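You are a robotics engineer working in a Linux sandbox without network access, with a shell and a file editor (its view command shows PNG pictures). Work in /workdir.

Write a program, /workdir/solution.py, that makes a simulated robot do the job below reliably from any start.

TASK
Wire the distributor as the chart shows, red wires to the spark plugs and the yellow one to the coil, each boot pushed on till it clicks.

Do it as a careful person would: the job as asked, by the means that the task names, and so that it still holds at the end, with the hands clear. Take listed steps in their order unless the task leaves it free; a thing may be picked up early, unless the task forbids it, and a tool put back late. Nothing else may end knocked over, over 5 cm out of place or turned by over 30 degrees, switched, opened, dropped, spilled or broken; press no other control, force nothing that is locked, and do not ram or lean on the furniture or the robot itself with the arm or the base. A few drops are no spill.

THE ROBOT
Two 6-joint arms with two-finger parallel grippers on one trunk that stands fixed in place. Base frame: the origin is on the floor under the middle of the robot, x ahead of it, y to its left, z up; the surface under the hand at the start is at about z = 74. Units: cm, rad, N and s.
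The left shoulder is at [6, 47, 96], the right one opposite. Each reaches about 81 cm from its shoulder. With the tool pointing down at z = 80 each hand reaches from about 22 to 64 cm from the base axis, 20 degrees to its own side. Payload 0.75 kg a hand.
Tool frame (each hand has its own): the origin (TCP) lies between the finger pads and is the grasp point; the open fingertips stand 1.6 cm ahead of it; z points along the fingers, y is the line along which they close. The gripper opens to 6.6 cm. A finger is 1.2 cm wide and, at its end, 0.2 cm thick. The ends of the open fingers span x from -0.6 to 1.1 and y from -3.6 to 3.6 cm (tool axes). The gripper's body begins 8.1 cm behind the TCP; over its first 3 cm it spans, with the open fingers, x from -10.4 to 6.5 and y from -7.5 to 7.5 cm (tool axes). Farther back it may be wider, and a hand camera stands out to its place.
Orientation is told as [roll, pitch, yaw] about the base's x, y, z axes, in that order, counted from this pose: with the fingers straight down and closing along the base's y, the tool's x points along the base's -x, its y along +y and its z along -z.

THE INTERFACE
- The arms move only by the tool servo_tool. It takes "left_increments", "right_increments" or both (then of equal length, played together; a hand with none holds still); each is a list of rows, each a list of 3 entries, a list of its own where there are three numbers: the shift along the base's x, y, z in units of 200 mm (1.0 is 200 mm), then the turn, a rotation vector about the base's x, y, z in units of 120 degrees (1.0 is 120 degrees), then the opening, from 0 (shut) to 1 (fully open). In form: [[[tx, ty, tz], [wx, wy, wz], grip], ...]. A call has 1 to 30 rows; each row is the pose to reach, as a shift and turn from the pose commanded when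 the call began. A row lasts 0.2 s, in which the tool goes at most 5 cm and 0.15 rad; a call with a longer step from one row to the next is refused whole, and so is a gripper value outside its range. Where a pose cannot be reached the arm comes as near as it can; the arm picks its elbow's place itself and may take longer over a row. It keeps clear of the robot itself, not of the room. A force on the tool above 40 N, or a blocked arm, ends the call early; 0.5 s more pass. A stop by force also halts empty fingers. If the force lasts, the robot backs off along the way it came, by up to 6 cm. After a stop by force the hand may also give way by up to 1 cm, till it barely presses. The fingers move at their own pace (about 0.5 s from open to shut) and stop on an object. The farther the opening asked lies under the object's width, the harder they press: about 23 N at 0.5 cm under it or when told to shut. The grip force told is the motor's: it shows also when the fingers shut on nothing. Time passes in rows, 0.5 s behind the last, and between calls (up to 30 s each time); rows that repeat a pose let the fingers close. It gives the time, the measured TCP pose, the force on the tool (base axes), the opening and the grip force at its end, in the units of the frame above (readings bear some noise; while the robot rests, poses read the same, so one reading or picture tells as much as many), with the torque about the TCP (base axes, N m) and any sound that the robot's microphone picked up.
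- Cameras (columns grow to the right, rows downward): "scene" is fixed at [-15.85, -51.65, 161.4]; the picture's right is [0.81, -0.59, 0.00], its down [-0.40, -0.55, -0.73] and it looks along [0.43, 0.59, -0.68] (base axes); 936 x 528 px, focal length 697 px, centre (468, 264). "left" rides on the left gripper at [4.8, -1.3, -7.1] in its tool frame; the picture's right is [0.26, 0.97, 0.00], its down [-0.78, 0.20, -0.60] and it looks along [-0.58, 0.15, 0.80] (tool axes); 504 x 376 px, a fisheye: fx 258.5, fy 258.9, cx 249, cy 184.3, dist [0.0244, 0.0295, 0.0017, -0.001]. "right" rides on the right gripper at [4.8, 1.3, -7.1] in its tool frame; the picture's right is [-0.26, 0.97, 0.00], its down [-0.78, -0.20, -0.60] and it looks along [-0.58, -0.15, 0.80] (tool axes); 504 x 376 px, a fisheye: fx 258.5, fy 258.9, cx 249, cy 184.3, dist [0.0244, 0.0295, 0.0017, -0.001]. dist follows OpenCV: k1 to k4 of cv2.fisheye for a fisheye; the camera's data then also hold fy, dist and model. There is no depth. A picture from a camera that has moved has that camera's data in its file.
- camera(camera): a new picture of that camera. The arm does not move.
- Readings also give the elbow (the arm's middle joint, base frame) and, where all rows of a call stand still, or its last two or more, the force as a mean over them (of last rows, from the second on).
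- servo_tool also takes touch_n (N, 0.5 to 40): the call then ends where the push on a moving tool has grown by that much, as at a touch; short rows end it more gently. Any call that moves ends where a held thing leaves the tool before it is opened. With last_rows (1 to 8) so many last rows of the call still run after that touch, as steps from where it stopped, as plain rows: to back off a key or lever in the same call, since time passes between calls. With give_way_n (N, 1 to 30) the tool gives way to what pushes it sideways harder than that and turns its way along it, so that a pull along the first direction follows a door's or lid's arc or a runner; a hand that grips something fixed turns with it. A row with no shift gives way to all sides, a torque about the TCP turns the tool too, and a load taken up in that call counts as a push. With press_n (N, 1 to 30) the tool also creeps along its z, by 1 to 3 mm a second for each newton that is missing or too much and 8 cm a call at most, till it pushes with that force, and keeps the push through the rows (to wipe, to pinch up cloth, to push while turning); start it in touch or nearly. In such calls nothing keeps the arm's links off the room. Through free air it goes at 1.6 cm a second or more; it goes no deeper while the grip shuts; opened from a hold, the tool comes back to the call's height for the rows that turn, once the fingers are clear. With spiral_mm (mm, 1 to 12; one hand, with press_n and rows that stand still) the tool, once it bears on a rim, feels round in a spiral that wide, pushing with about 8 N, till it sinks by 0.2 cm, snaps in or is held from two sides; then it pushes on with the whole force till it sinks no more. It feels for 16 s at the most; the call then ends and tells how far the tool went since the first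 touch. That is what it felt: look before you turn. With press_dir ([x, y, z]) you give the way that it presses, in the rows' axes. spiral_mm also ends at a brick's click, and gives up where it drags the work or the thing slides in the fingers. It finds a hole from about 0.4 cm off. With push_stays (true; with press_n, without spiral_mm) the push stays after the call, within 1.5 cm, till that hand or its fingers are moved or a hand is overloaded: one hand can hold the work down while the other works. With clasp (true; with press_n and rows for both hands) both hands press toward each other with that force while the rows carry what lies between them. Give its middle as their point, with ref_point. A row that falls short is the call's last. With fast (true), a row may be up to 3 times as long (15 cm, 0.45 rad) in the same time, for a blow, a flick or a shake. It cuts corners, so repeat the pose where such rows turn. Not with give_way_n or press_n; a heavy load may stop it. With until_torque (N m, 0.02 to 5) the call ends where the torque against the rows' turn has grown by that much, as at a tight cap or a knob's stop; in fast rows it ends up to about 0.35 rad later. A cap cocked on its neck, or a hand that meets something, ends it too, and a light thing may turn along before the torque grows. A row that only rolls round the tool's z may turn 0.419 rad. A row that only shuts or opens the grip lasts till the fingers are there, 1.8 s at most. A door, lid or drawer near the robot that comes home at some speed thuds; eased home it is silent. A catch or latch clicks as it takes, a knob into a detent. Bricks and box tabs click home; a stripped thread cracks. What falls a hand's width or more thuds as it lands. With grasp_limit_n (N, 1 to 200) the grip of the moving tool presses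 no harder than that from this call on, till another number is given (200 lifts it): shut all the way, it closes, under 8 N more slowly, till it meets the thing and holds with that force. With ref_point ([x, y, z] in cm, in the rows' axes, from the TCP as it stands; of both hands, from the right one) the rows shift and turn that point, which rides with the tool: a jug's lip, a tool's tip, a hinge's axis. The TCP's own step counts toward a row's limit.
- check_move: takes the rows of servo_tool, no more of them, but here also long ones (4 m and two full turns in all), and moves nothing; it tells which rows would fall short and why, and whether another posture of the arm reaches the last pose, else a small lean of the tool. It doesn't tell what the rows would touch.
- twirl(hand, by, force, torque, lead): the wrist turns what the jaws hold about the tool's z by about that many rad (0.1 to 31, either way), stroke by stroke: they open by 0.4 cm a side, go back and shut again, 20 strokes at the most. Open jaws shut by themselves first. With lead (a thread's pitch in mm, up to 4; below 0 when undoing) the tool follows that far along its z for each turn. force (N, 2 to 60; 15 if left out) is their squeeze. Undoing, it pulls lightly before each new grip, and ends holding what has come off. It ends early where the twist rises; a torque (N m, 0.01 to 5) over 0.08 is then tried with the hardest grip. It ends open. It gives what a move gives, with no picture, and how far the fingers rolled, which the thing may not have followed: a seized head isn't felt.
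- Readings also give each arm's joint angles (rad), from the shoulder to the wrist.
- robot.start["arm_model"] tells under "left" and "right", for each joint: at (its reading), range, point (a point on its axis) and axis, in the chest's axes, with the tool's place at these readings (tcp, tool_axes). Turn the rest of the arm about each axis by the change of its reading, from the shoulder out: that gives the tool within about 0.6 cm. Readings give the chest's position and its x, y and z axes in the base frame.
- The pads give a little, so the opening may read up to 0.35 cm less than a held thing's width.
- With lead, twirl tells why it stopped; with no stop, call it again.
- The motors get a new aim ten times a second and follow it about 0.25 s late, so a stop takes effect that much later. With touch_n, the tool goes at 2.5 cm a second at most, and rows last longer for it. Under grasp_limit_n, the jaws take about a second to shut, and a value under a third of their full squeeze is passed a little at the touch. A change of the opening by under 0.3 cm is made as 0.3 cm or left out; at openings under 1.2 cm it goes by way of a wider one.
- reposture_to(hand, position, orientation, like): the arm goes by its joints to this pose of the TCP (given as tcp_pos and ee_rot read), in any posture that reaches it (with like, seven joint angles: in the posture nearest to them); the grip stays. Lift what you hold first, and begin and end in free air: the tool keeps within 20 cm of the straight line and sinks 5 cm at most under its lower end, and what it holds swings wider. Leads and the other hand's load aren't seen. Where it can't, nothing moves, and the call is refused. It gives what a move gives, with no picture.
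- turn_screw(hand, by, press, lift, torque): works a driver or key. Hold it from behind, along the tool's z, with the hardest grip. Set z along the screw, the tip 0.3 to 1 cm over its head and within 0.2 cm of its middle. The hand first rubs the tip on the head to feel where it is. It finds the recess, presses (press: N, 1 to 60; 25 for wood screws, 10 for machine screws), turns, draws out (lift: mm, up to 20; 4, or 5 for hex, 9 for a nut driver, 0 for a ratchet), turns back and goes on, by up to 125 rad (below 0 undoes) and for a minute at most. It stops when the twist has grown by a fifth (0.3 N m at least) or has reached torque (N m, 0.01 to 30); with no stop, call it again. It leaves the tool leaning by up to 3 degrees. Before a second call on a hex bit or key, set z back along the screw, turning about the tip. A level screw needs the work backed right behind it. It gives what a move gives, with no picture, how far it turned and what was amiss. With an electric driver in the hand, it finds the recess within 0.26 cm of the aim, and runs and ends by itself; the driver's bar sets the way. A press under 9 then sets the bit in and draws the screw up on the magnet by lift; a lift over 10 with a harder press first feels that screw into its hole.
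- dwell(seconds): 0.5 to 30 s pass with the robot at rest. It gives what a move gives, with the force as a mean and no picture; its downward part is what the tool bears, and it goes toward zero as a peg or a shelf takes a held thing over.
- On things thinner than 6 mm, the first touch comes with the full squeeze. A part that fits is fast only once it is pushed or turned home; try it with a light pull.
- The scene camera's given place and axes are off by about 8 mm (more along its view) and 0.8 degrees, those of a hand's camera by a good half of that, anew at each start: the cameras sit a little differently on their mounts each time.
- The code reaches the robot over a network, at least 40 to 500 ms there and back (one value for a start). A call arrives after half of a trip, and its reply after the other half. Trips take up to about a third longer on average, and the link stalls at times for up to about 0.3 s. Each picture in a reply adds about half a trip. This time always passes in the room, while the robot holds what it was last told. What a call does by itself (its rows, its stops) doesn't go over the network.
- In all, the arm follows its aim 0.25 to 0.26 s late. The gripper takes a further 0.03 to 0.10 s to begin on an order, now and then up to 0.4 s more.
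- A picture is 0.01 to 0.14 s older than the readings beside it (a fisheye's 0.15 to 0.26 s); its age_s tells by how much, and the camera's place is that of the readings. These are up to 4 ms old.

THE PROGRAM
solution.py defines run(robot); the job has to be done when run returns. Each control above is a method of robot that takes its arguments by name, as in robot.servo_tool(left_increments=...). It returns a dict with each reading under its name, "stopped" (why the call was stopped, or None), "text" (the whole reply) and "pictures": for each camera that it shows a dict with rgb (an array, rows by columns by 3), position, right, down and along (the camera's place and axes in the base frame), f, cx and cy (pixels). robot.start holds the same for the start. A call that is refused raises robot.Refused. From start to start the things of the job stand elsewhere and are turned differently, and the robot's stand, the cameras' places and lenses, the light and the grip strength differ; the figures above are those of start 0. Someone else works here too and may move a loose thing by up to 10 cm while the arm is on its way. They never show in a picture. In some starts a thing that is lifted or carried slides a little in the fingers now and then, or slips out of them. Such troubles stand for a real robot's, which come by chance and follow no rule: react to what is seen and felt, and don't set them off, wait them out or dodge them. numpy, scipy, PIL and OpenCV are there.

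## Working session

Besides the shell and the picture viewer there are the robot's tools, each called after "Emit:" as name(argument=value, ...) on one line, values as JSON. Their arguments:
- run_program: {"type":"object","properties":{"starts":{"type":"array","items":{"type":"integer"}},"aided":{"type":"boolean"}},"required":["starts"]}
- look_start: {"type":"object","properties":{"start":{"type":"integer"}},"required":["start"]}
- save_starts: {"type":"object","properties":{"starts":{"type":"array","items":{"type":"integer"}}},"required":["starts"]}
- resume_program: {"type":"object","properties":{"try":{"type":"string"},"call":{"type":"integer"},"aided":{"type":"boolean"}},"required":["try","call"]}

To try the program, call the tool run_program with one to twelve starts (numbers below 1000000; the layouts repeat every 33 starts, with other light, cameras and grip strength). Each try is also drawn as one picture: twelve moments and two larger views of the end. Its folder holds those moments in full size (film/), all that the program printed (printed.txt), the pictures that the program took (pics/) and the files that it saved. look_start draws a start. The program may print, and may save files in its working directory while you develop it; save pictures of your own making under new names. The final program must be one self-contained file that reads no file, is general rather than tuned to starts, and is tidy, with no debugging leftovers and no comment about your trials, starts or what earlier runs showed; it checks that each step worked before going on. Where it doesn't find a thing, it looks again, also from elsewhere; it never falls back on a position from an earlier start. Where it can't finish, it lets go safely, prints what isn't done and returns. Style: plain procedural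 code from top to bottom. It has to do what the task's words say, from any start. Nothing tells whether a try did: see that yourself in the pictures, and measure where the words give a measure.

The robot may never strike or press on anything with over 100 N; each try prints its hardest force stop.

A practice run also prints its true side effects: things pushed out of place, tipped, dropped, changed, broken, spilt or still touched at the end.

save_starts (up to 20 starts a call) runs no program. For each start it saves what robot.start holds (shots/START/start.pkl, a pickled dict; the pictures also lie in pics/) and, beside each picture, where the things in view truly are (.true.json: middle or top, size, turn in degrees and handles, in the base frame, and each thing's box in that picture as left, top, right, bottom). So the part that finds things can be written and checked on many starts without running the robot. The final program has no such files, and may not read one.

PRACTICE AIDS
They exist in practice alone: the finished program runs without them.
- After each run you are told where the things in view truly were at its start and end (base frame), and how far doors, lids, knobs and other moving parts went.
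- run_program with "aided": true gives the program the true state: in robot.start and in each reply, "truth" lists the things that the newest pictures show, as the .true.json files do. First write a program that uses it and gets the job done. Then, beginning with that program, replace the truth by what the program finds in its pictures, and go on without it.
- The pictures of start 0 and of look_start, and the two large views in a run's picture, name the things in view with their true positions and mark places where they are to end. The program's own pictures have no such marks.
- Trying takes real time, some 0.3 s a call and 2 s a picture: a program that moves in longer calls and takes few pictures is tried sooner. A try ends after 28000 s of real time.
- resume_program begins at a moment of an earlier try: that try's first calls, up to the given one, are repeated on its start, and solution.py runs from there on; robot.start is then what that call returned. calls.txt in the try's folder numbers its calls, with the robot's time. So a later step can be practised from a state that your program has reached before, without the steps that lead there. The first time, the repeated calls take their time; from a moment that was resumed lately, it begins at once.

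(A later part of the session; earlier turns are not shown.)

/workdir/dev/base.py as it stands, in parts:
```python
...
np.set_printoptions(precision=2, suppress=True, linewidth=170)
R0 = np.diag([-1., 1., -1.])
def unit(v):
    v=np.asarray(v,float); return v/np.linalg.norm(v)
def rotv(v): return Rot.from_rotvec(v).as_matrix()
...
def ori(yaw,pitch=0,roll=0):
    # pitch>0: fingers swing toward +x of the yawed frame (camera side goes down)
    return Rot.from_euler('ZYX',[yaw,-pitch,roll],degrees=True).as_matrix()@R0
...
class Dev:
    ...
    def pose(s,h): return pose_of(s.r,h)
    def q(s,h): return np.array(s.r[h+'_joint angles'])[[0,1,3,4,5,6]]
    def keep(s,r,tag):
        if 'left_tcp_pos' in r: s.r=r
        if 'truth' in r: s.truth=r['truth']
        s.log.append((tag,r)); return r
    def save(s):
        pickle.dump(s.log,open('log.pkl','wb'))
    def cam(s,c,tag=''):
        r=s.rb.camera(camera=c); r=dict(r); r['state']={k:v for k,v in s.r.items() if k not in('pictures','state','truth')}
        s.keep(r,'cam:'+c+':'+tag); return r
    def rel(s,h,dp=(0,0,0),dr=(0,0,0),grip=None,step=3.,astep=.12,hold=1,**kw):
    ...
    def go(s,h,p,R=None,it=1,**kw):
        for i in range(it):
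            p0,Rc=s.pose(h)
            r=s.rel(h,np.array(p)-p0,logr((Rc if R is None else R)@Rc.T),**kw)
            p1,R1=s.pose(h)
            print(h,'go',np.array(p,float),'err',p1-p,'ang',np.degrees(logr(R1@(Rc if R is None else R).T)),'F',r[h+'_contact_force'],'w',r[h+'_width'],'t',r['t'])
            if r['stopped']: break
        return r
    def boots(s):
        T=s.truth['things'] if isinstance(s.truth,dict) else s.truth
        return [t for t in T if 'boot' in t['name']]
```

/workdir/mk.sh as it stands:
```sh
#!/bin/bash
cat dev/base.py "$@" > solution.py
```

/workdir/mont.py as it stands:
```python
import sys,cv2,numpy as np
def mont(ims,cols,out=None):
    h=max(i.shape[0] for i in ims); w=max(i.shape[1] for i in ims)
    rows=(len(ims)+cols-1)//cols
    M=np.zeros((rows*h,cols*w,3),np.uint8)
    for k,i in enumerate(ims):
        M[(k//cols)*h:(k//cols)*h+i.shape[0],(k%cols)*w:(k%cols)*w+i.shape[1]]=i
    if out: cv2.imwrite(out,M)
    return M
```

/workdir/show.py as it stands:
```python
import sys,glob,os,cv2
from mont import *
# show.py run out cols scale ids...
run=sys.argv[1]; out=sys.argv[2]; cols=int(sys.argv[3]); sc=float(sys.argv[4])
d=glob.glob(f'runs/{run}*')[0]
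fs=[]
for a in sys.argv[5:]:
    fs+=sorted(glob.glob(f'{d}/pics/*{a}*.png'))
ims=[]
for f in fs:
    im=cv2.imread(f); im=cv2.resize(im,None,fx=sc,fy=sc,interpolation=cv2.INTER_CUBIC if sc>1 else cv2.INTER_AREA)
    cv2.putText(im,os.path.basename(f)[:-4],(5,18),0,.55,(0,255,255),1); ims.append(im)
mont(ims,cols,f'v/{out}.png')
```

View /workdir/v/a.png

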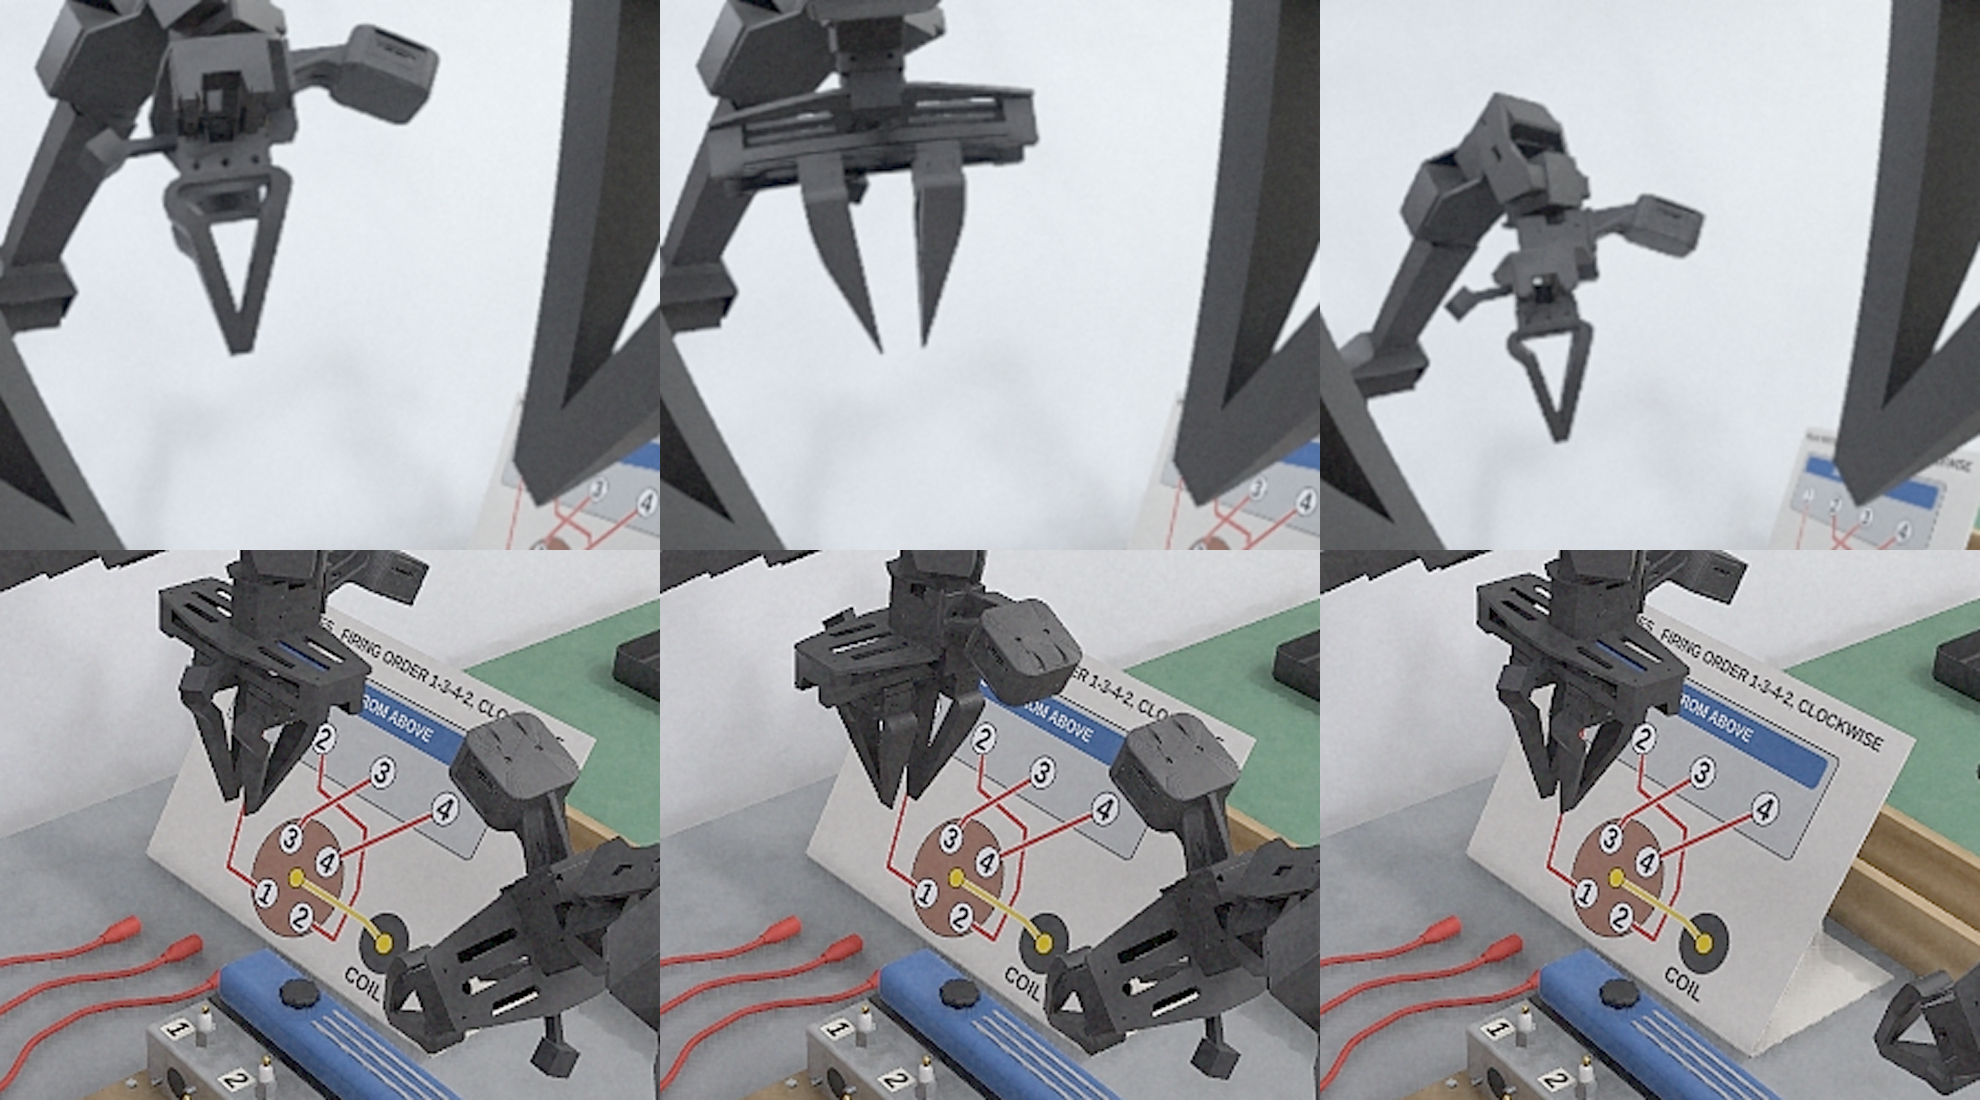

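```bash
cd /workdir; python3 -c "
from mont import *
d='runs/004_start0/pics/'
def cr(f,x,y,w,h,s): return cv2.resize(cv2.imread(d+f+'.png')[y:y+h,x:x+w],None,fx=s,fy=s,interpolation=cv2.INTER_CUBIC)
mont([cr('025_left',225,60,180,150,4),cr('020_left',170,30,180,150,4),cr('015_left',225,0,180,150,4),cr('039_right',215,10,180,150,4)],2,'v/a.png')"
```

```text
(no output)
```

View /workdir/v/a.png

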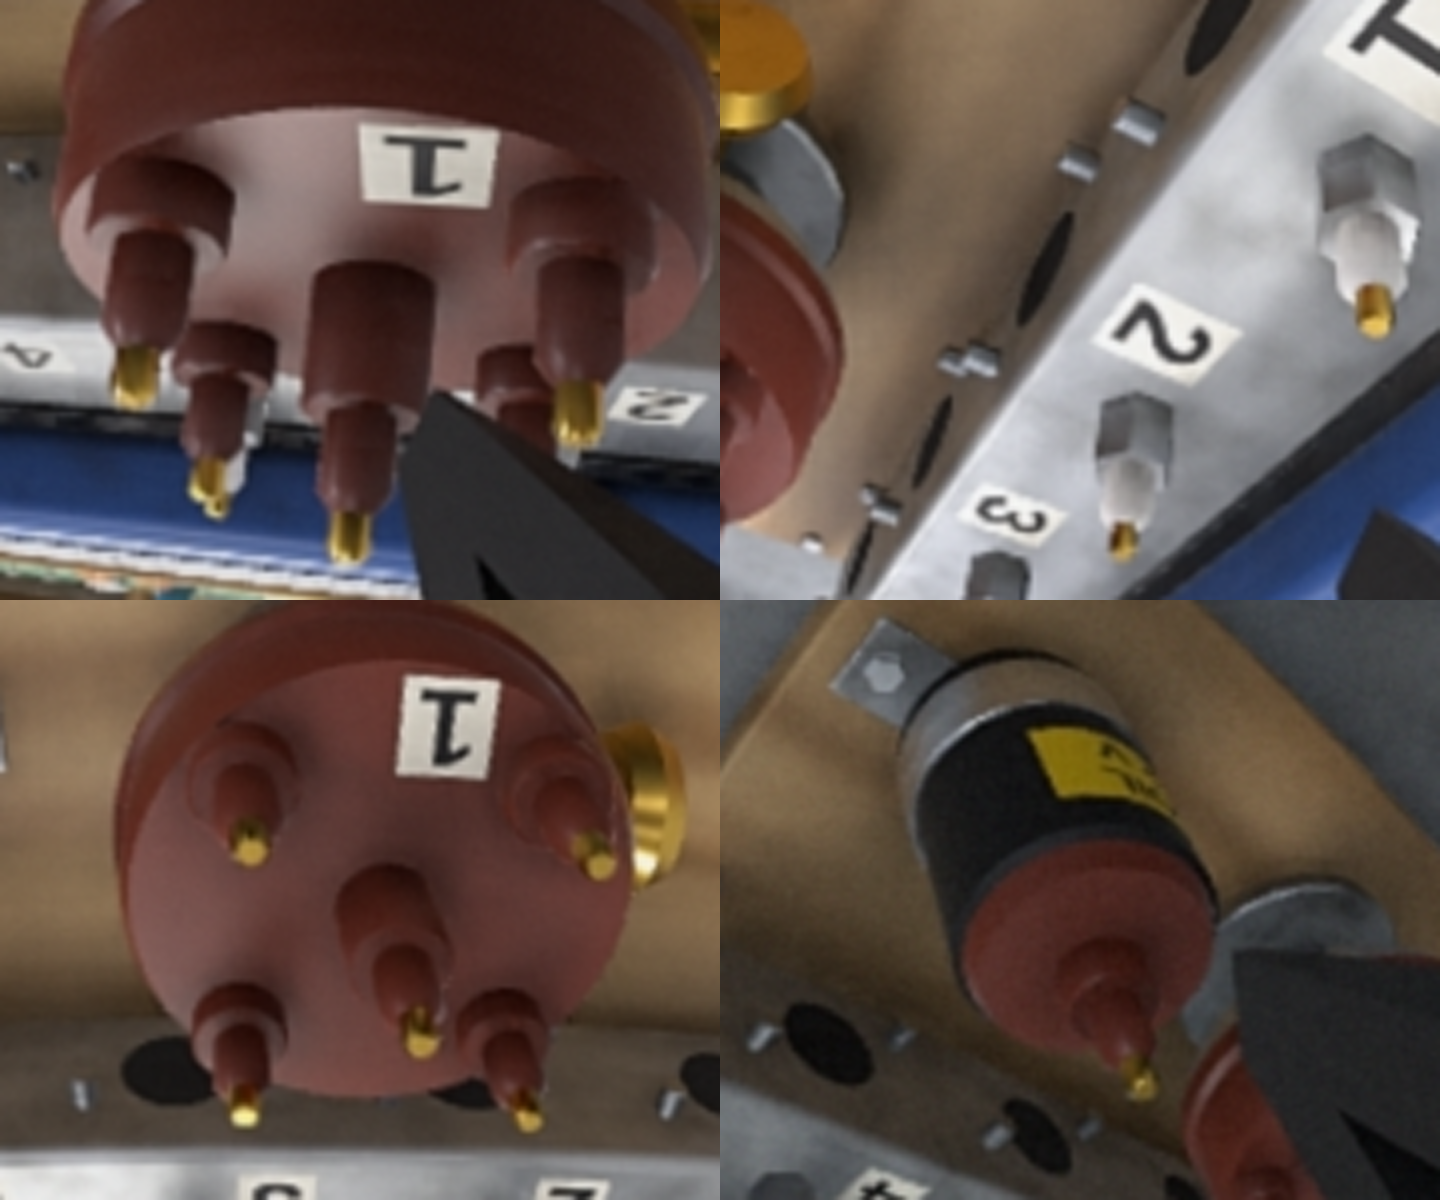

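```bash
cd /workdir; cat > dev/camlib.py <<'E'
import sys; sys.path.insert(0,'/workdir/dev'); sys.path.insert(0,'/workdir')
from base import *
from mont import mont
import glob, json
def camRT(p): 
    R=np.array([p['right'],p['down'],p['along']],float).T
    u,_,vt=np.linalg.svd(R); return u@vt,np.array(p['position'],float)
def projc(p,X):
    X=np.asarray(X,float)
    if p.get('model')=='fisheye':
        r=np.hypot(X[...,0],X[...,1])+1e-9; th=np.arctan2(r,X[...,2]); k=p['dist']; t2=th*th
        s=th*(1+t2*(k[0]+t2*(k[1]+t2*(k[2]+t2*k[3]))))/r
        return np.stack([p['f']*s*X[...,0]+p['cx'],p['fy']*s*X[...,1]+p['cy']],-1)
    return np.stack([p['f']*X[...,0]/X[...,2]+p['cx'],p['f']*X[...,1]/X[...,2]+p['cy']],-1)
def proj(p,X,RT=None):
    R,T=RT or camRT(p); return projc(p,(np.asarray(X,float)-T)@R)
def raysc(p,uv):
    uv=np.asarray(uv,float); x=(uv[...,0]-p['cx'])/p['f']; y=(uv[...,1]-p['cy'])/p.get('fy',p['f'])
    if p.get('model')=='fisheye':
        rd=np.hypot(x,y)+1e-9; th=rd.copy(); k=p['dist']
        for i in range(8):
            t2=th*th; th=th-(th*(1+t2*(k[0]+t2*(k[1]+t2*(k[2]+t2*k[3]))))-rd)/(1+t2*(3*k[0]+t2*(5*k[1]+t2*(7*k[2]+t2*9*k[3]))))
        return np.stack([np.sin(th)*x/rd,np.sin(th)*y/rd,np.cos(th)],-1)
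    v=np.stack([x,y,np.ones_like(x)],-1); return v/np.linalg.norm(v,axis=-1,keepdims=True)
def rays(p,uv,RT=None):
    R,T=RT or camRT(p); return raysc(p,uv)@R.T
def tri(Os,Ds):
    A=np.zeros((3,3));b=np.zeros(3)
    for o,d in zip(Os,Ds): M=np.eye(3)-np.outer(d,d); A+=M; b+=M@o
    return np.linalg.solve(A,b)
def loadlog(run): return pickle.load(open(glob.glob(f'/workdir/runs/{run}*/log.pkl')[0],'rb'))
def pics(run):
    out=[]
    for tag,r in loadlog(run):
        if tag.startswith('cam'):
            c=tag.split(':')[1]; p=dict(r['pictures'][c]); p['name']=c; p['state']=r['state']; p['truth']=r.get('truth'); p['tag']=tag; out.append(p)
    return out
def loadpic(f):
    p=json.load(open(f[:-4]+'.json')); p['rgb']=cv2.imread(f)[:,:,::-1].copy(); return p
E
cat > dev/ba.py <<'E'
from camlib import *
from scipy.optimize import least_squares
d='/workdir/runs/004_start0/pics/'
# rough clicks in montage coordinates
tiles={'003_left':(1,0),'006_left':(2,0),'008_left':(3,0),'010_left':(0,1),'013_left':(1,1),'015_left':(2,1),'018_left':(3,1),'020_left':(0,2),'023_left':(1,2),'025_left':(2,2),'028_left':(3,2),'031_right':(1,3),'034_right':(2,3),'036_right':(3,3),'039_right':(0,4),'041_right':(1,4)}
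C={'006_left':dict(CO=(1096,74),T2=(1204,28),TC=(1246,58),T1=(1282,20),T4=(1219,90),T3=(1290,82),P4=(1143,180),P3=(1212,176),P2=(1289,172),P1=(1366,168)),
'015_left':dict(CO=(1128,478),T2=(1277,430),TC=(1320,477),T1=(1363,434),T4=(1276,497),T3=(1346,498),P4=(1182,551),P3=(1258,552),P1=(1421,552)),
'025_left':dict(T2=(1249,894),TC=(1302,934),T1=(1358,904),T4=(1267,920),P4=(1201,921),P1=(1424,941)),
'010_left':dict(CO=(187,438),TC=(352,415),T4=(312,448),T3=(379,440),P4=(233,554),P3=(309,535),P2=(387,519),P1=(455,508)),
'020_left':dict(P1=(329,848),P2=(267,904),P3=(232,937),P4=(214,955)),
'013_left':dict(CO=(646,405),P4=(713,530),P3=(801,493),P2=(883,463),P1=(945,441)),
'003_left':dict(CO=(645,15),T2=(743,18),TC=(772,37),T4=(741,55),T3=(791,66),P4=(634,122),P3=(703,134),P2=(774,150)),
'034_right':dict(CO=(1296,1170),P4=(1236,1273),P3=(1299,1298),P2=(1349,1319)),
'039_right':dict(CO=(315,1610),P4=(228,1665),P3=(284,1679),P2=(324,1689)),
}
P={k:loadpic(d+k+'.png') for k in tiles}
def brass(rgb):
    f=rgb.astype(np.float32); r,g,b=f[...,0],f[...,1],f[...,2]
    return (g-b)/(g+b+30)
obs={}
for k,c in C.items():
    for n,(x,y) in c.items():
        uv=np.array([x/.9861-504*tiles[k][0],y/.9861-376*tiles[k][1]])
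        B=brass(P[k]['rgb'])
        for it in range(4):
            yy,xx=np.mgrid[:376,:504]; rad=9 if k in('025_left',) else 6
            m=np.hypot(xx-uv[0],yy-uv[1])<rad; w=np.clip(B-.17,0,.1)*m
            if w.sum()<.1: break
            uv=np.array([(w*xx).sum(),(w*yy).sum()])/w.sum()
        obs[k,n]=uv
names=sorted({n for k,n in obs}); ks=list(C)
X0=np.array([tri([camRT(P[k])[1] for k in ks if (k,n) in obs],[rays(P[k],obs[k,n]) for k in ks if (k,n) in obs]) for n in names])
def RTs(x):
    out={}
    for i,k in enumerate(ks):
        R,T=camRT(P[k]); v=x[30+6*i:36+6*i]; out[k]=(R@rotv(v[:3]),T+R@v[3:])
    return out
def res(x):
    X=x[:30].reshape(10,3); rt=RTs(x)
    r=[proj(P[k],X[names.index(n)],rt[k])-uv for (k,n),uv in obs.items()]
    v=x[30:].reshape(-1,6)
    return np.r_[np.ravel(r)/.5,v[:,:3].ravel()/.05,v[:,3:].ravel()/.8]
s=least_squares(res,np.r_[X0.ravel(),np.zeros(6*len(ks))],loss='soft_l1')
X=s.x[:30].reshape(10,3)
for n,x,x0 in zip(names,X,X0): print(n,x,x0)
print(np.abs(s.fun[:2*len(obs)]).mean()*.5,[(k,np.round(s.fun[2*i:2*i+2]*.5,1)) for i,k in enumerate(obs) if np.abs(s.fun[2*i:2*i+2]).max()>2.4])
for i,k in enumerate(ks): v=s.x[30+6*i:36+6*i]; print(k,np.degrees(v[:3]),v[3:])
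G=dict(zip(names,X)); ey=unit(G['P1']-G['P4']); 
ez=unit(np.cross(ey,np.mean([G[t] for t in('T1','T2')],0)-np.mean([G[t] for t in('T3','T4')],0))); ex=np.cross(ey,ez)
o=np.mean([G[t] for t in('T1','T2','T3','T4')],0); print(ex,ey,ez,o)
for n in names: print(n,np.array([ex,ey,ez])@(G[n]-o))
pickle.dump((G,RTs(s.x),obs),open('/workdir/dev/ba.pkl','wb'))
E
cd dev; python3 ba.py
```

```text
CO [30.66  1.96 87.54] [31.23  1.51 86.38]
P1 [42.25 26.24 85.52] [43.41 26.59 85.03]
P2 [42.29 18.19 85.49] [43.21 18.37 84.16]
P3 [42.23 10.2  85.56] [43.15 10.01 84.57]
P4 [42.3   2.25 85.51] [43.22  1.69 84.58]
T1 [28.66 16.95 86.46] [29.32 16.92 86.17]
T2 [28.68 11.72 86.45] [29.76 11.28 85.61]
T3 [33.78 17.1  86.6 ] [34.5  17.12 86.34]
T4 [33.78 11.74 86.69] [34.47 11.46 86.38]
TC [31.19 14.37 87.75] [31.89 14.18 87.54]
0.922268438098328 [(('006_left', 'CO'), array([-3.7,  0.4])), (('006_left', 'T2'), array([1.5, 1.5])), (('006_left', 'T4'), array([ 1.3, -1.5])), (('006_left', 'T3'), array([-8.8,  4.3])), (('006_left', 'P4'), array([-5.1, -0.1])), (('006_left', 'P1'), array([2.5, 0.3])), (('015_left', 'T2'), array([-2.1, -0.1])), (('015_left', 'T4'), array([-0.5,  1.4])), (('015_left', 'T3'), array([ 3.5, -0.1])), (('015_left', 'P1'), array([-13.9,  -0.4])), (('010_left', 'CO'), array([-0.3,  2.3])), (('010_left', 'P1'), array([-0.2,  1.3])), (('003_left', 'CO'), array([ 0.4, -6.3])), (('003_left', 'T2'), array([ 4.9, -7.9])), (('003_left', 'TC'), array([-2.8,  0.3])), (('003_left', 'T4'), array([-2.3,  1.3]))]
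006_left [ 1.89 -1.46 -1.41] [ 0.55  0.31 -0.43]
015_left [-0.11  0.4  -0.81] [ 0.37 -0.5   0.19]
025_left [-2.11  2.23  0.46] [ 0.08 -0.38  0.63]
010_left [ 3.84  0.49 -1.37] [-0.24  1.25 -0.34]
020_left [-1.52 -1.04 -1.19] [-0.32 -0.04  0.63]
013_left [-1.4   2.65  1.04] [-0.91 -1.92 -0.1 ]
003_left [ 2.65 -0.75  1.96] [ 0.35  0.5  -0.34]
034_right [-0.75  1.54  2.04] [-0.18  0.23  0.13]
039_right [-2.8   0.17  2.08] [ 0.25 -0.21  0.07]
[1.   0.   0.04] [-0.  1.  0.] [-0.04 -0.    1.  ] [31.22 14.38 86.55]
CO [ -0.55 -12.41   1.02]
P1 [11.01 11.84 -1.45]
P2 [11.03  3.79 -1.48]
P3 [10.96 -4.21 -1.4 ]
P4 [ 11.01 -12.15  -1.45]
T1 [-2.56  2.58  0.01]
T2 [-2.55 -2.65 -0.01]
T3 [ 2.56  2.72 -0.05]
T4 [ 2.55 -2.65  0.05]
TC [ 0.01 -0.01  1.2 ]
```

```bash
cd /workdir; cat >> dev/base.py <<'E'
def bootaxis(t):
    a=np.radians(t['yaw']+90); b=np.radians(t['tilt'])
    return a,b
def near(D,p,name='boot'):
    B=D.boots(); return min(B,key=lambda t:np.linalg.norm(np.array(t['centre'])-p))
def fmt(t): return '%s y%d t%d'%(t['centre'],t['yaw'],t['tilt'])
def moved(D,base):
    return [fmt(t) for t in D.boots() if min(np.linalg.norm(np.array(t['centre'])-b['centre']) for b in base)>.5]
E
cat > dev/e3.py <<'E'
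def run(robot):
    D=Dev(robot); base=D.boots()
    def st(tag):
        D.cam('scene',tag); print(tag,D.r['t'],moved(D,base),D.q('left'))
    c=np.array([25.4,38.8,74.9])
    R=ori(3,-35); z=R[:,2]
    D.go('left',c-z*9,R,it=2,grip=.5); D.cam('left')
    D.go('left',c-z*3,R,it=2); D.cam('left')
    D.go('left',c-z*1.6,R,it=2,step=1); D.cam('left')
    r=D.rel('left',grip=0,hold=3); print(r['text']); D.cam('left'); st('grip')
    D.go('left',c+[6,0,12],R); D.cam('left'); st('lift')
    D.go('left',c+[12,-4,30],ori(3,0)); st('up')
    D.go('left',c+[12,-4,30],ori(3,55),astep=.08); D.cam('left')
    for i in range(4): st('vert'); D.keep(robot.dwell(seconds=.5),'dw')
    D.keep(robot.dwell(seconds=5),'dw'); st('later')
    D.keep(robot.dwell(seconds=10),'dw'); st('later')
    D.go('left',c+[12,-8,30],ori(-45,55),astep=.08); st('yaw')
    D.keep(robot.dwell(seconds=5),'dw'); st('later')
    D.go('left',c+[12,-12,30],ori(-90,55),astep=.08); st('yaw')
    D.keep(robot.dwell(seconds=5),'dw'); st('later'); D.cam('left')
    D.go('left',c+[12,-12,30],ori(-90,70),astep=.08); st('over')
    D.keep(robot.dwell(seconds=5),'dw'); st('later'); D.cam('left')
    D.go('left',c+[12,-12,30],ori(-90,55),astep=.08); st('back')
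    D.keep(robot.dwell(seconds=5),'dw'); st('later'); D.cam('left')
    D.go('left',c+[12,-12,30],ori(-90,40),astep=.08); st('under')
    D.keep(robot.dwell(seconds=5),'dw'); st('later'); D.cam('left')
    D.save()
E
./mk.sh dev/e3.py; cd dev; python3 -c "
from camlib import *
p=loadpic('/workdir/runs/004_start0/pics/001_scene.png')
for z in (80,83.3):
  for uv in [(268,177),(572,527),(50,254)]:
    d=rays(p,uv); o=camRT(p)[1]; print(z,o+d*(z-o[2])/d[2])
p=loadpic('/workdir/shots/5/pics/000_scene.png')
for z in (80,83.3):
  for uv in [(186,313),(880,508)]:
    d=rays(p,uv); o=camRT(p)[1]; print(z,o+d*(z-o[2])/d[2])
p=loadpic('/workdir/shots/2/pics/000_scene.png')
for z in (80,83.3):
  for uv in [(265,188),(290,527)]:
    d=rays(p,uv); o=camRT(p)[1]; print(z,o+d*(z-o[2])/d[2])
"
```

```text
80 [18.75 62.7  80.  ]
80 [ 18.21 -26.59  80.  ]
80 [-21.45  63.96  80.  ]
83.3 [17.35 58.06 83.3 ]
83.3 [ 16.83 -27.6   83.3 ]
83.3 [-21.22  59.27  83.3 ]
80 [16.19 61.09 80.  ]
80 [ 16.91 -56.32  80.  ]
83.3 [16.15 59.56 83.3 ]
83.3 [ 16.85 -54.25  83.3 ]
80 [16.73 73.84 80.  ]
80 [ 17.24 -28.3   80.  ]
83.3 [16.99 62.9  83.3 ]
83.3 [ 17.47 -31.51  83.3 ]
```

Emit:
run_program(starts=[0], aided=true)

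```text
start 0: the program ran to its end; ended at 80 s after 55 calls; force stops 0; side effects: none; picture: runs/005_start0/film.png
truly, at the start (base frame, cm): red plug wire middle [40.1, 42.0, 74.4]; red boot middle [25.4, 38.8, 74.9], turned -87.0 degrees; red boot middle [55.1, 40.3, 74.9], turned -87.0 degrees; red plug wire middle [39.0, 47.4, 74.4]; red boot middle [24.4, 43.7, 74.9], turned -85.0 degrees; red boot middle [54.1, 46.2, 74.9], turned -85.0 degrees; red plug wire middle [35.9, 53.3, 74.4]; red boot middle [21.3, 49.6, 74.9], turned -85.0 degrees; red boot middle [51.0, 52.2, 74.9], turned -85.0 degrees; red plug wire middle [48.5, -12.7, 75.0]; red boot middle [33.6, -14.8, 74.9], turned -74.0 degrees; red boot middle [62.3, -6.6, 74.9], turned -75.0 degrees; yellow coil wire middle [41.5, -17.2, 74.4]; yellow boot middle [26.5, -18.5, 74.9], turned -76.0 degrees; yellow boot middle [55.3, -11.2, 74.9], turned -76.0 degrees; wiring chart middle [71.9, 42.2, 87.3], turned -88.0 degrees
truly, at the end (base frame, cm): red plug wire middle [40.8, 41.0, 74.4]; red boot middle [25.5, 39.6, 74.9], turned -98.0 degrees; red plug wire middle [39.0, 47.4, 74.4]; red boot middle [24.4, 43.7, 74.9], turned -85.0 degrees; red boot middle [54.1, 46.2, 74.9], turned -85.0 degrees; red plug wire middle [35.9, 53.3, 74.4]; red boot middle [21.3, 49.6, 74.9], turned -85.0 degrees; red boot middle [51.0, 52.2, 74.9], turned -85.0 degrees; red plug wire middle [48.5, -12.7, 75.0]; red boot middle [33.6, -14.8, 74.9], turned -74.0 degrees; red boot middle [62.3, -6.6, 74.9], turned -75.0 degrees; yellow coil wire middle [41.5, -17.2, 74.4]; yellow boot middle [26.5, -18.5, 74.9], turned -76.0 degrees; yellow boot middle [55.3, -11.2, 74.9], turned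 -76.0 degrees; float middle [40.0, -77.5, 75.4], turned -90.0 degrees; booster middle [30.5, -77.5, 75.8], turned -20.0 degrees
commanded pose is now the measured one
left go [ 37.4  34.8 104.9] err [-0.2   0.71 -3.  ] ang [ 0.12  5.34 -0.1 ] F [1.7, 0.9, 0.9] w 0.0 t 14.4
up 14.4 ['[25.5, 39.6, 74.9] y-98 t90', '[56.1, 39.5, 74.9] y-82 t90'] [ 0.34 -0.02  1.74  0.03  1.51  0.38]
left go [ 37.4  34.8 104.9] err [ 0.18 -0.04 -0.24] ang [ 0.44  0.42 -0.17] F [8.9, -6.3, 2.5] w 0.0 t 18.1
vert 18.1 ['[25.5, 39.6, 74.9] y-98 t90', '[56.1, 39.5, 74.9] y-82 t90'] [ 0.71 -0.47  2.36 -0.99  0.74  1.34]
vert 19.5 ['[25.5, 39.6, 74.9] y-98 t90', '[56.1, 39.5, 74.9] y-82 t90'] [ 0.71 -0.47  2.36 -0.99  0.74  1.34]
vert 20.7 ['[25.5, 39.6, 74.9] y-98 t90', '[56.1, 39.5, 74.9] y-82 t90'] [ 0.71 -0.47  2.36 -0.99  0.74  1.34]
vert 22.0 ['[25.5, 39.6, 74.9] y-98 t90', '[56.1, 39.5, 74.9] y-82 t90'] [ 0.71 -0.47  2.36 -0.99  0.74  1.34]
later 28.9 ['[25.5, 39.6, 74.9] y-98 t90', '[56.1, 39.5, 74.9] y-82 t90'] [ 0.71 -0.48  2.36 -0.99  0.74  1.34]
later 39.6 ['[25.5, 39.6, 74.9] y-98 t90', '[56.1, 39.5, 74.9] y-82 t90'] [ 0.71 -0.48  2.36 -0.99  0.74  1.34]
left go [ 37.4  30.8 104.9] err [-0.29  0.11  0.19] ang [-0.97  0.22 -0.06] F [-9.2, -0.6, -3.7] w 0.0 t 42.8
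yaw 42.8 ['[25.5, 39.6, 74.9] y-98 t90', '[56.1, 39.5, 74.9] y-82 t90'] [ 0.22 -0.48  2.35  0.93  0.6  -1.18]
later 48.5 ['[25.5, 39.6, 74.9] y-98 t90', '[56.1, 39.5, 74.9] y-82 t90'] [ 0.22 -0.48  2.35  0.93  0.6  -1.18]
left go [ 37.4  26.8 104.9] err [ 0.06  0.06 -0.11] ang [0.11 0.53 0.27] F [-10.1, 0.7, -3.9] w 0.0 t 51.5
yaw 51.5 ['[25.5, 39.6, 74.9] y-98 t90', '[56.1, 39.5, 74.9] y-82 t90'] [ 0.12 -0.08  2.    1.01  1.28 -1.78]
later 57.2 ['[25.5, 39.6, 74.9] y-98 t90', '[56.1, 39.5, 74.9] y-82 t90'] [ 0.12 -0.08  1.99  1.01  1.29 -1.79]
left go [ 37.4  26.8 104.9] err [ 0.08 -0.2   0.33] ang [-0.02 -0.33 -0.18] F [3.4, -0.4, 3.8] w 0.0 t 59.1
over 59.1 ['[25.5, 39.6, 74.9] y-98 t90'] [ 0.05 -0.03  2.09  1.28  1.36 -2.03]
later 64.8 ['[25.5, 39.6, 74.9] y-98 t90'] [ 0.05 -0.03  2.09  1.28  1.36 -2.03]
left go [ 37.4  26.8 104.9] err [-0.01  0.15 -1.11] ang [-0.04  1.71  0.07] F [1.2, 2.2, -6.1] w 0.0 t 66.7
back 66.7 ['[25.5, 39.6, 74.9] y-98 t90'] [ 0.12 -0.06  2.01  1.02  1.28 -1.8 ]
later 72.4 ['[25.5, 39.6, 74.9] y-98 t90'] [ 0.12 -0.07  2.01  1.02  1.28 -1.8 ]
left go [ 37.4  26.8 104.9] err [ 0.2   0.14 -0.2 ] ang [ 0.12  0.4  -0.46] F [1.6, 0.3, -6.5] w 0.0 t 74.3
under 74.3 ['[25.5, 39.6, 74.9] y-98 t90'] [ 0.23 -0.09  1.87  0.71  1.27 -1.54]
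later 80.0 ['[25.5, 39.6, 74.9] y-98 t90'] [ 0.23 -0.09  1.87  0.71  1.27 -1.54]
```

```bash
cd /workdir; head -30 runs/005*/printed.txt | cut -c1-170; python3 show.py 005 a 4 .8 00[1-9]_left 01[0-3]_left
```

```text
left go [30.56 39.07 82.27] err [-0.1   0.04  0.35] ang [ 0.14 -0.79  0.03] F [0.5, -0.4, 4.4] w 3.31 t 2.4
left go [30.56 39.07 82.27] err [-0.29  0.03 -0.07] ang [-0.01  0.12  0.04] F [-9.3, 1.0, 2.1] w 3.31 t 3.4
left go [27.12 38.89 77.36] err [ 0.39 -0.04  0.13] ang [-0.13 -0.29  0.19] F [4.0, 1.3, 4.4] w 3.31 t 4.7
left go [27.12 38.89 77.36] err [ 0.09 -0.03 -0.06] ang [ 0.1  -0.04 -0.14] F [-0.3, -0.3, 3.4] w 3.31 t 5.7
left go [26.32 38.85 76.21] err [0.02 0.02 0.01] ang [-0.1   0.17 -0.24] F [4.0, -1.9, 4.5] w 3.31 t 7.0
left go [26.32 38.85 76.21] err [-0.01 -0.02 -0.04] ang [-0.15  0.17 -0.09] F [4.1, -0.6, 3.9] w 3.31 t 8.1
t: 9.8
left_tcp_pos: [26.25, 38.77, 76.19]
left_ee_rot: [-0.005, 0.614, 0.052]
left_contact_force: [4.4, -0.9, 4.2]
left_mean force: [4.75, -1.38, 3.56]
left_ft_torque: [0.06, 0.18, -0.11]
left_width: 1.56
left_gripper_force: 23.0
left_joint angles: [0.232, 0.499, 0.0, 2.192, 0.194, 1.054, 0.138]
left_elbow: [25.13, 42.51, 119.5]
right_tcp_pos: [39.6, -47.13, 103.64]
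right_ee_rot: [-0.005, 0.007, 0.002]
right_contact_force: [-0.7, -0.3, 0.5]
right_mean force: [-1.07, -0.17, -0.48]
right_ft_torque: [0.06, 0.11, 0.03]
right_width: 6.61
right_gripper_force: 0.1
right_joint angles: [-0.002, -0.068, 0.0, 1.73, -0.005, 1.489, -0.003]
right_elbow: [9.89, -47.01, 126.3]
left joints allow a turn about the tool's z of: [3.142, -2.793]
chest position: [-0.02, -0.0, 96.02]
chest axes: [[1.0, 0.0, 0.0], [0.0, 1.0, 0.0], [0.0, 0.0, 1.0]]
grip 9.8 [] [0.23 0.5  2.19 0.19 1.05 0.14]
left go [31.4 38.8 86.9] err [-0.78  0.05 -1.04] ang [ 0.53  2.1  -0.09] F [-1.3, -0.8, -8.4] w 1.56 t 11.6
```

View /workdir/v/a.png

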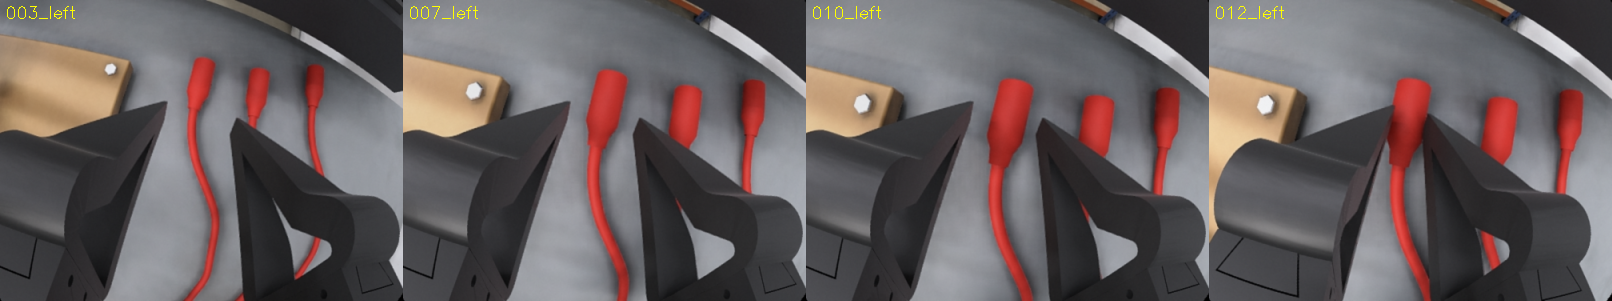

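```bash
cd /workdir; python3 - <<'E'
s=open('dev/e3.py').read()
s=s.replace("c=np.array([25.4,38.8,74.9])","c=np.array([24.7,38.8,74.9])").replace("c-z*1.6","c-z*1.05").replace("print(r['text']); ","")
s=s.replace("def run(robot):","def run(robot):\n    import builtins")
open('dev/e3.py','w').write(s)
s=open('dev/base.py').read()
s=s.replace("            print(h,'go'","            if VERB: print(h,'go'").replace("R0 = np.diag","VERB=False\nR0 = np.diag")
open('dev/base.py','w').write(s)
E
./mk.sh dev/e3.py
```

```text
(no output)
```

Emit:
run_program(starts=[0], aided=true)

```text
start 0: the program ran to its end; ended at 80 s after 55 calls; force stops 0; side effects: ign wire1 a is still touched; picture: runs/006_start0/film.png
truly, at the start (base frame, cm): red plug wire middle [40.1, 42.0, 74.4]; red boot middle [25.4, 38.8, 74.9], turned -87.0 degrees; red boot middle [55.1, 40.3, 74.9], turned -87.0 degrees; red plug wire middle [39.0, 47.4, 74.4]; red boot middle [24.4, 43.7, 74.9], turned -85.0 degrees; red boot middle [54.1, 46.2, 74.9], turned -85.0 degrees; red plug wire middle [35.9, 53.3, 74.4]; red boot middle [21.3, 49.6, 74.9], turned -85.0 degrees; red boot middle [51.0, 52.2, 74.9], turned -85.0 degrees; red plug wire middle [48.5, -12.7, 75.0]; red boot middle [33.6, -14.8, 74.9], turned -74.0 degrees; red boot middle [62.3, -6.6, 74.9], turned -75.0 degrees; yellow coil wire middle [41.5, -17.2, 74.4]; yellow boot middle [26.5, -18.5, 74.9], turned -76.0 degrees; yellow boot middle [55.3, -11.2, 74.9], turned -76.0 degrees; wiring chart middle [71.9, 42.2, 87.3], turned -88.0 degrees
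truly, at the end (base frame, cm): red plug wire middle [46.8, 18.8, 106.6]; red boot middle [36.9, 25.8, 105.1], turned -177.0 degrees; red boot middle [56.8, 10.9, 98.7], turned -84.0 degrees; red plug wire middle [39.0, 47.4, 74.4]; red boot middle [24.4, 43.7, 74.9], turned -85.0 degrees; red boot middle [54.1, 46.2, 74.9], turned -85.0 degrees; red plug wire middle [35.9, 53.3, 74.4]; red boot middle [21.3, 49.6, 74.9], turned -85.0 degrees; red boot middle [51.0, 52.2, 74.9], turned -85.0 degrees; red plug wire middle [48.5, -12.7, 75.0]; red boot middle [33.6, -14.8, 74.9], turned -74.0 degrees; red boot middle [62.3, -6.6, 74.9], turned -75.0 degrees; yellow coil wire middle [41.5, -17.2, 74.4]; yellow boot middle [26.5, -18.5, 74.9], turned -76.0 degrees; yellow boot middle [55.3, -11.2, 74.9], turned -76.0 degrees; float middle [40.0, -77.5, 75.4], turned -90.0 degrees
grip 9.8 [] [0.25 0.5  2.23 0.2  1.01 0.14]
lift 11.8 ['[30.3, 38.6, 85.3] y-87 t92', '[58.0, 40.1, 75.6] y-88 t68'] [0.21 0.32 2.01 0.15 1.45 0.2 ]
up 14.3 ['[38.4, 35.1, 103.7] y-86 t56', '[59.5, 38.0, 88.4] y-82 t24'] [ 0.36 -0.07  1.7  -0.    1.51  0.42]
vert 17.9 ['[38.1, 35.5, 105.4] y-84 t1', '[48.2, 57.8, 100.9] y28 t34'] [ 0.75 -0.52  2.37 -1.01  0.78  1.36]
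vert 19.2 ['[38.1, 35.5, 105.4] y-84 t1', '[34.5, 59.2, 99.5] y105 t30'] [ 0.75 -0.52  2.37 -1.01  0.78  1.36]
vert 20.6 ['[38.0, 35.5, 105.4] y-84 t1', '[38.2, 59.5, 99.3] y86 t30'] [ 0.75 -0.52  2.37 -1.01  0.78  1.36]
vert 21.8 ['[38.0, 35.5, 105.4] y-84 t1', '[38.2, 59.4, 99.3] y86 t29'] [ 0.75 -0.52  2.37 -1.01  0.78  1.36]
later 28.8 ['[38.0, 35.5, 105.3] y-84 t1', '[38.4, 59.4, 99.2] y85 t29'] [ 0.76 -0.52  2.37 -1.01  0.78  1.36]
later 39.6 ['[37.9, 35.5, 105.4] y-84 t1', '[38.8, 59.3, 99.0] y83 t29'] [ 0.76 -0.52  2.37 -1.01  0.78  1.36]
yaw 42.7 ['[37.4, 30.0, 105.3] y-133 t3', '[60.2, 42.3, 102.6] y5 t39'] [ 0.22 -0.51  2.37  0.92  0.6  -1.16]
later 48.5 ['[37.5, 30.0, 105.4] y-133 t3', '[58.8, 43.9, 101.5] y17 t34'] [ 0.22 -0.5   2.37  0.92  0.61 -1.16]
yaw 51.4 ['[37.0, 25.8, 105.4] y-177 t2', '[62.0, 20.7, 101.9] y-27 t35'] [ 0.12 -0.11  2.03  1.02  1.27 -1.78]
later 57.1 ['[37.1, 25.8, 105.5] y-177 t2', '[62.1, 21.8, 101.7] y-21 t34'] [ 0.12 -0.11  2.02  1.02  1.27 -1.78]
over 59.0 ['[37.1, 25.7, 106.3] y-178 t15', '[51.4, 44.0, 100.0] y108 t34'] [ 0.06 -0.05  2.11  1.28  1.36 -2.03]
later 64.7 ['[37.1, 25.7, 106.2] y-178 t16', '[55.6, 40.8, 100.4] y90 t36'] [ 0.05 -0.05  2.12  1.28  1.36 -2.03]
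back 66.6 ['[37.0, 25.9, 104.4] y-177 t4', '[60.3, 16.7, 99.6] y-42 t33'] [ 0.12 -0.08  2.03  1.02  1.29 -1.8 ]
later 72.3 ['[37.1, 25.9, 104.6] y-177 t3', '[62.3, 22.6, 100.6] y-15 t35'] [ 0.12 -0.08  2.03  1.02  1.29 -1.8 ]
under 74.2 ['[36.9, 25.8, 104.9] y-177 t15', '[52.9, 7.2, 98.5] y-106 t33'] [ 0.23 -0.12  1.9   0.72  1.27 -1.53]
later 80.0 ['[36.9, 25.8, 105.1] y-177 t15', '[56.8, 11.0, 98.7] y-84 t32'] [ 0.23 -0.12  1.9   0.72  1.27 -1.53]
```

```bash
cd /workdir; python3 - <<'E'
from mont import *
import glob
fs=sorted(glob.glob('runs/006*/pics/*scene.png')); ls=sorted(glob.glob('runs/006*/pics/*left.png'))
a=[cv2.imread(fs[i])[:376,200:704] for i in (3,8,11,13)]+[cv2.imread(ls[i]) for i in (5,6,7,-1)]
mont(a,4,'v/a.png')
E
```

```text
(no output)
```

View /workdir/v/a.png

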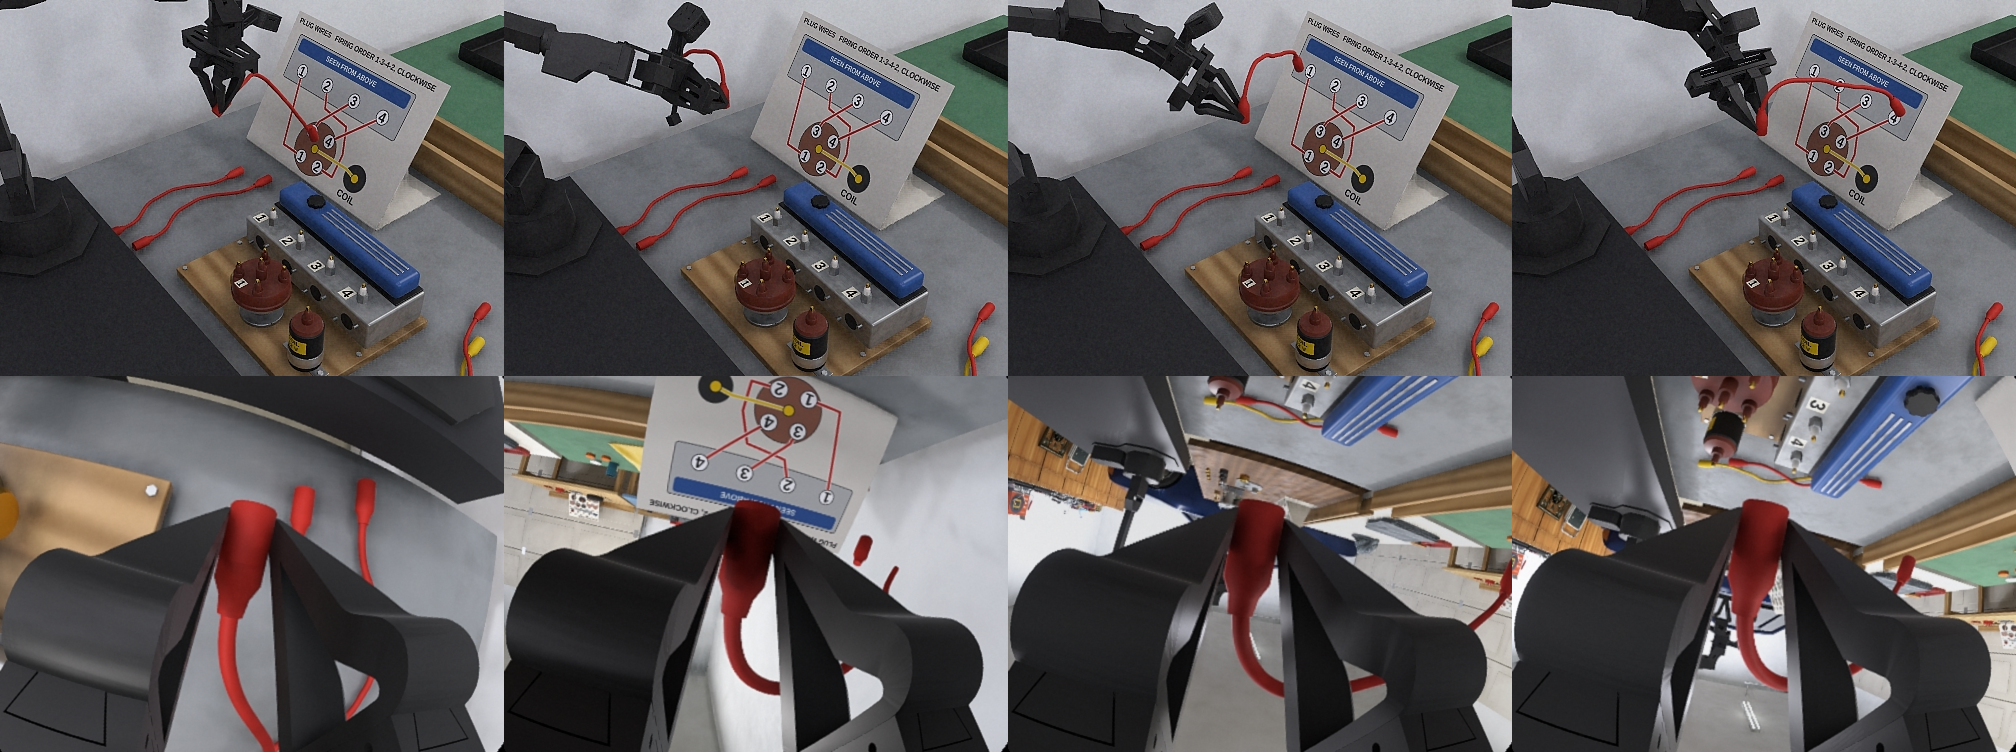

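```bash
cd /workdir; cat > dev/e4.py <<'E'
def run(robot):
    D=Dev(robot); base=D.boots()
    c=np.array([24.7,38.8,74.9])
    R=ori(3,-35); z=R[:,2]
    D.go('left',c-z*9,R,it=1,grip=.5)
    D.go('left',c-z*3,R,it=2)
    D.go('left',c-z*1.05,R,it=2,step=1)
    r=D.rel('left',grip=0,hold=3)
    D.go('left',c+[6,0,12],R)
    D.go('left',c+[10,-4,24],ori(3,0))
    D.go('left',c+[8,-10,24],ori(0,55),astep=.08)
    D.go('right',[28,0,100],ori(70,30))
    D.go('right',[28,6,90],ori(75,45),it=2)
    T=np.array([28.9,16.9,86.5])
    D.go('left',T+[0,0,8],ori(0,55))
    for dz in (6,4.5,3.5,3.5):
        D.cam('left'); b=near(D,D.pose('left')[0]); print(fmt(b),D.pose('left')[0],D.q('left'))
        D.rel('left',T+[0,0,dz]-b['centre'])
    D.cam('left'); D.cam('right'); D.cam('scene'); b=near(D,D.pose('left')[0]); print(fmt(b),D.pose('left')[0])
    r=D.keep(robot.servo_tool(left_increments=[[[0,0,0],[0,0,0],0]]*3,press_n=20,press_dir=[0,0,-1],spiral_mm=5),'sp'); print(r['text'])
    D.cam('left'); D.cam('right'); b=near(D,D.pose('left')[0]); print(fmt(b),D.pose('left')[0])
    D.save()
E
./mk.sh dev/e4.py
```

```text
(no output)
```

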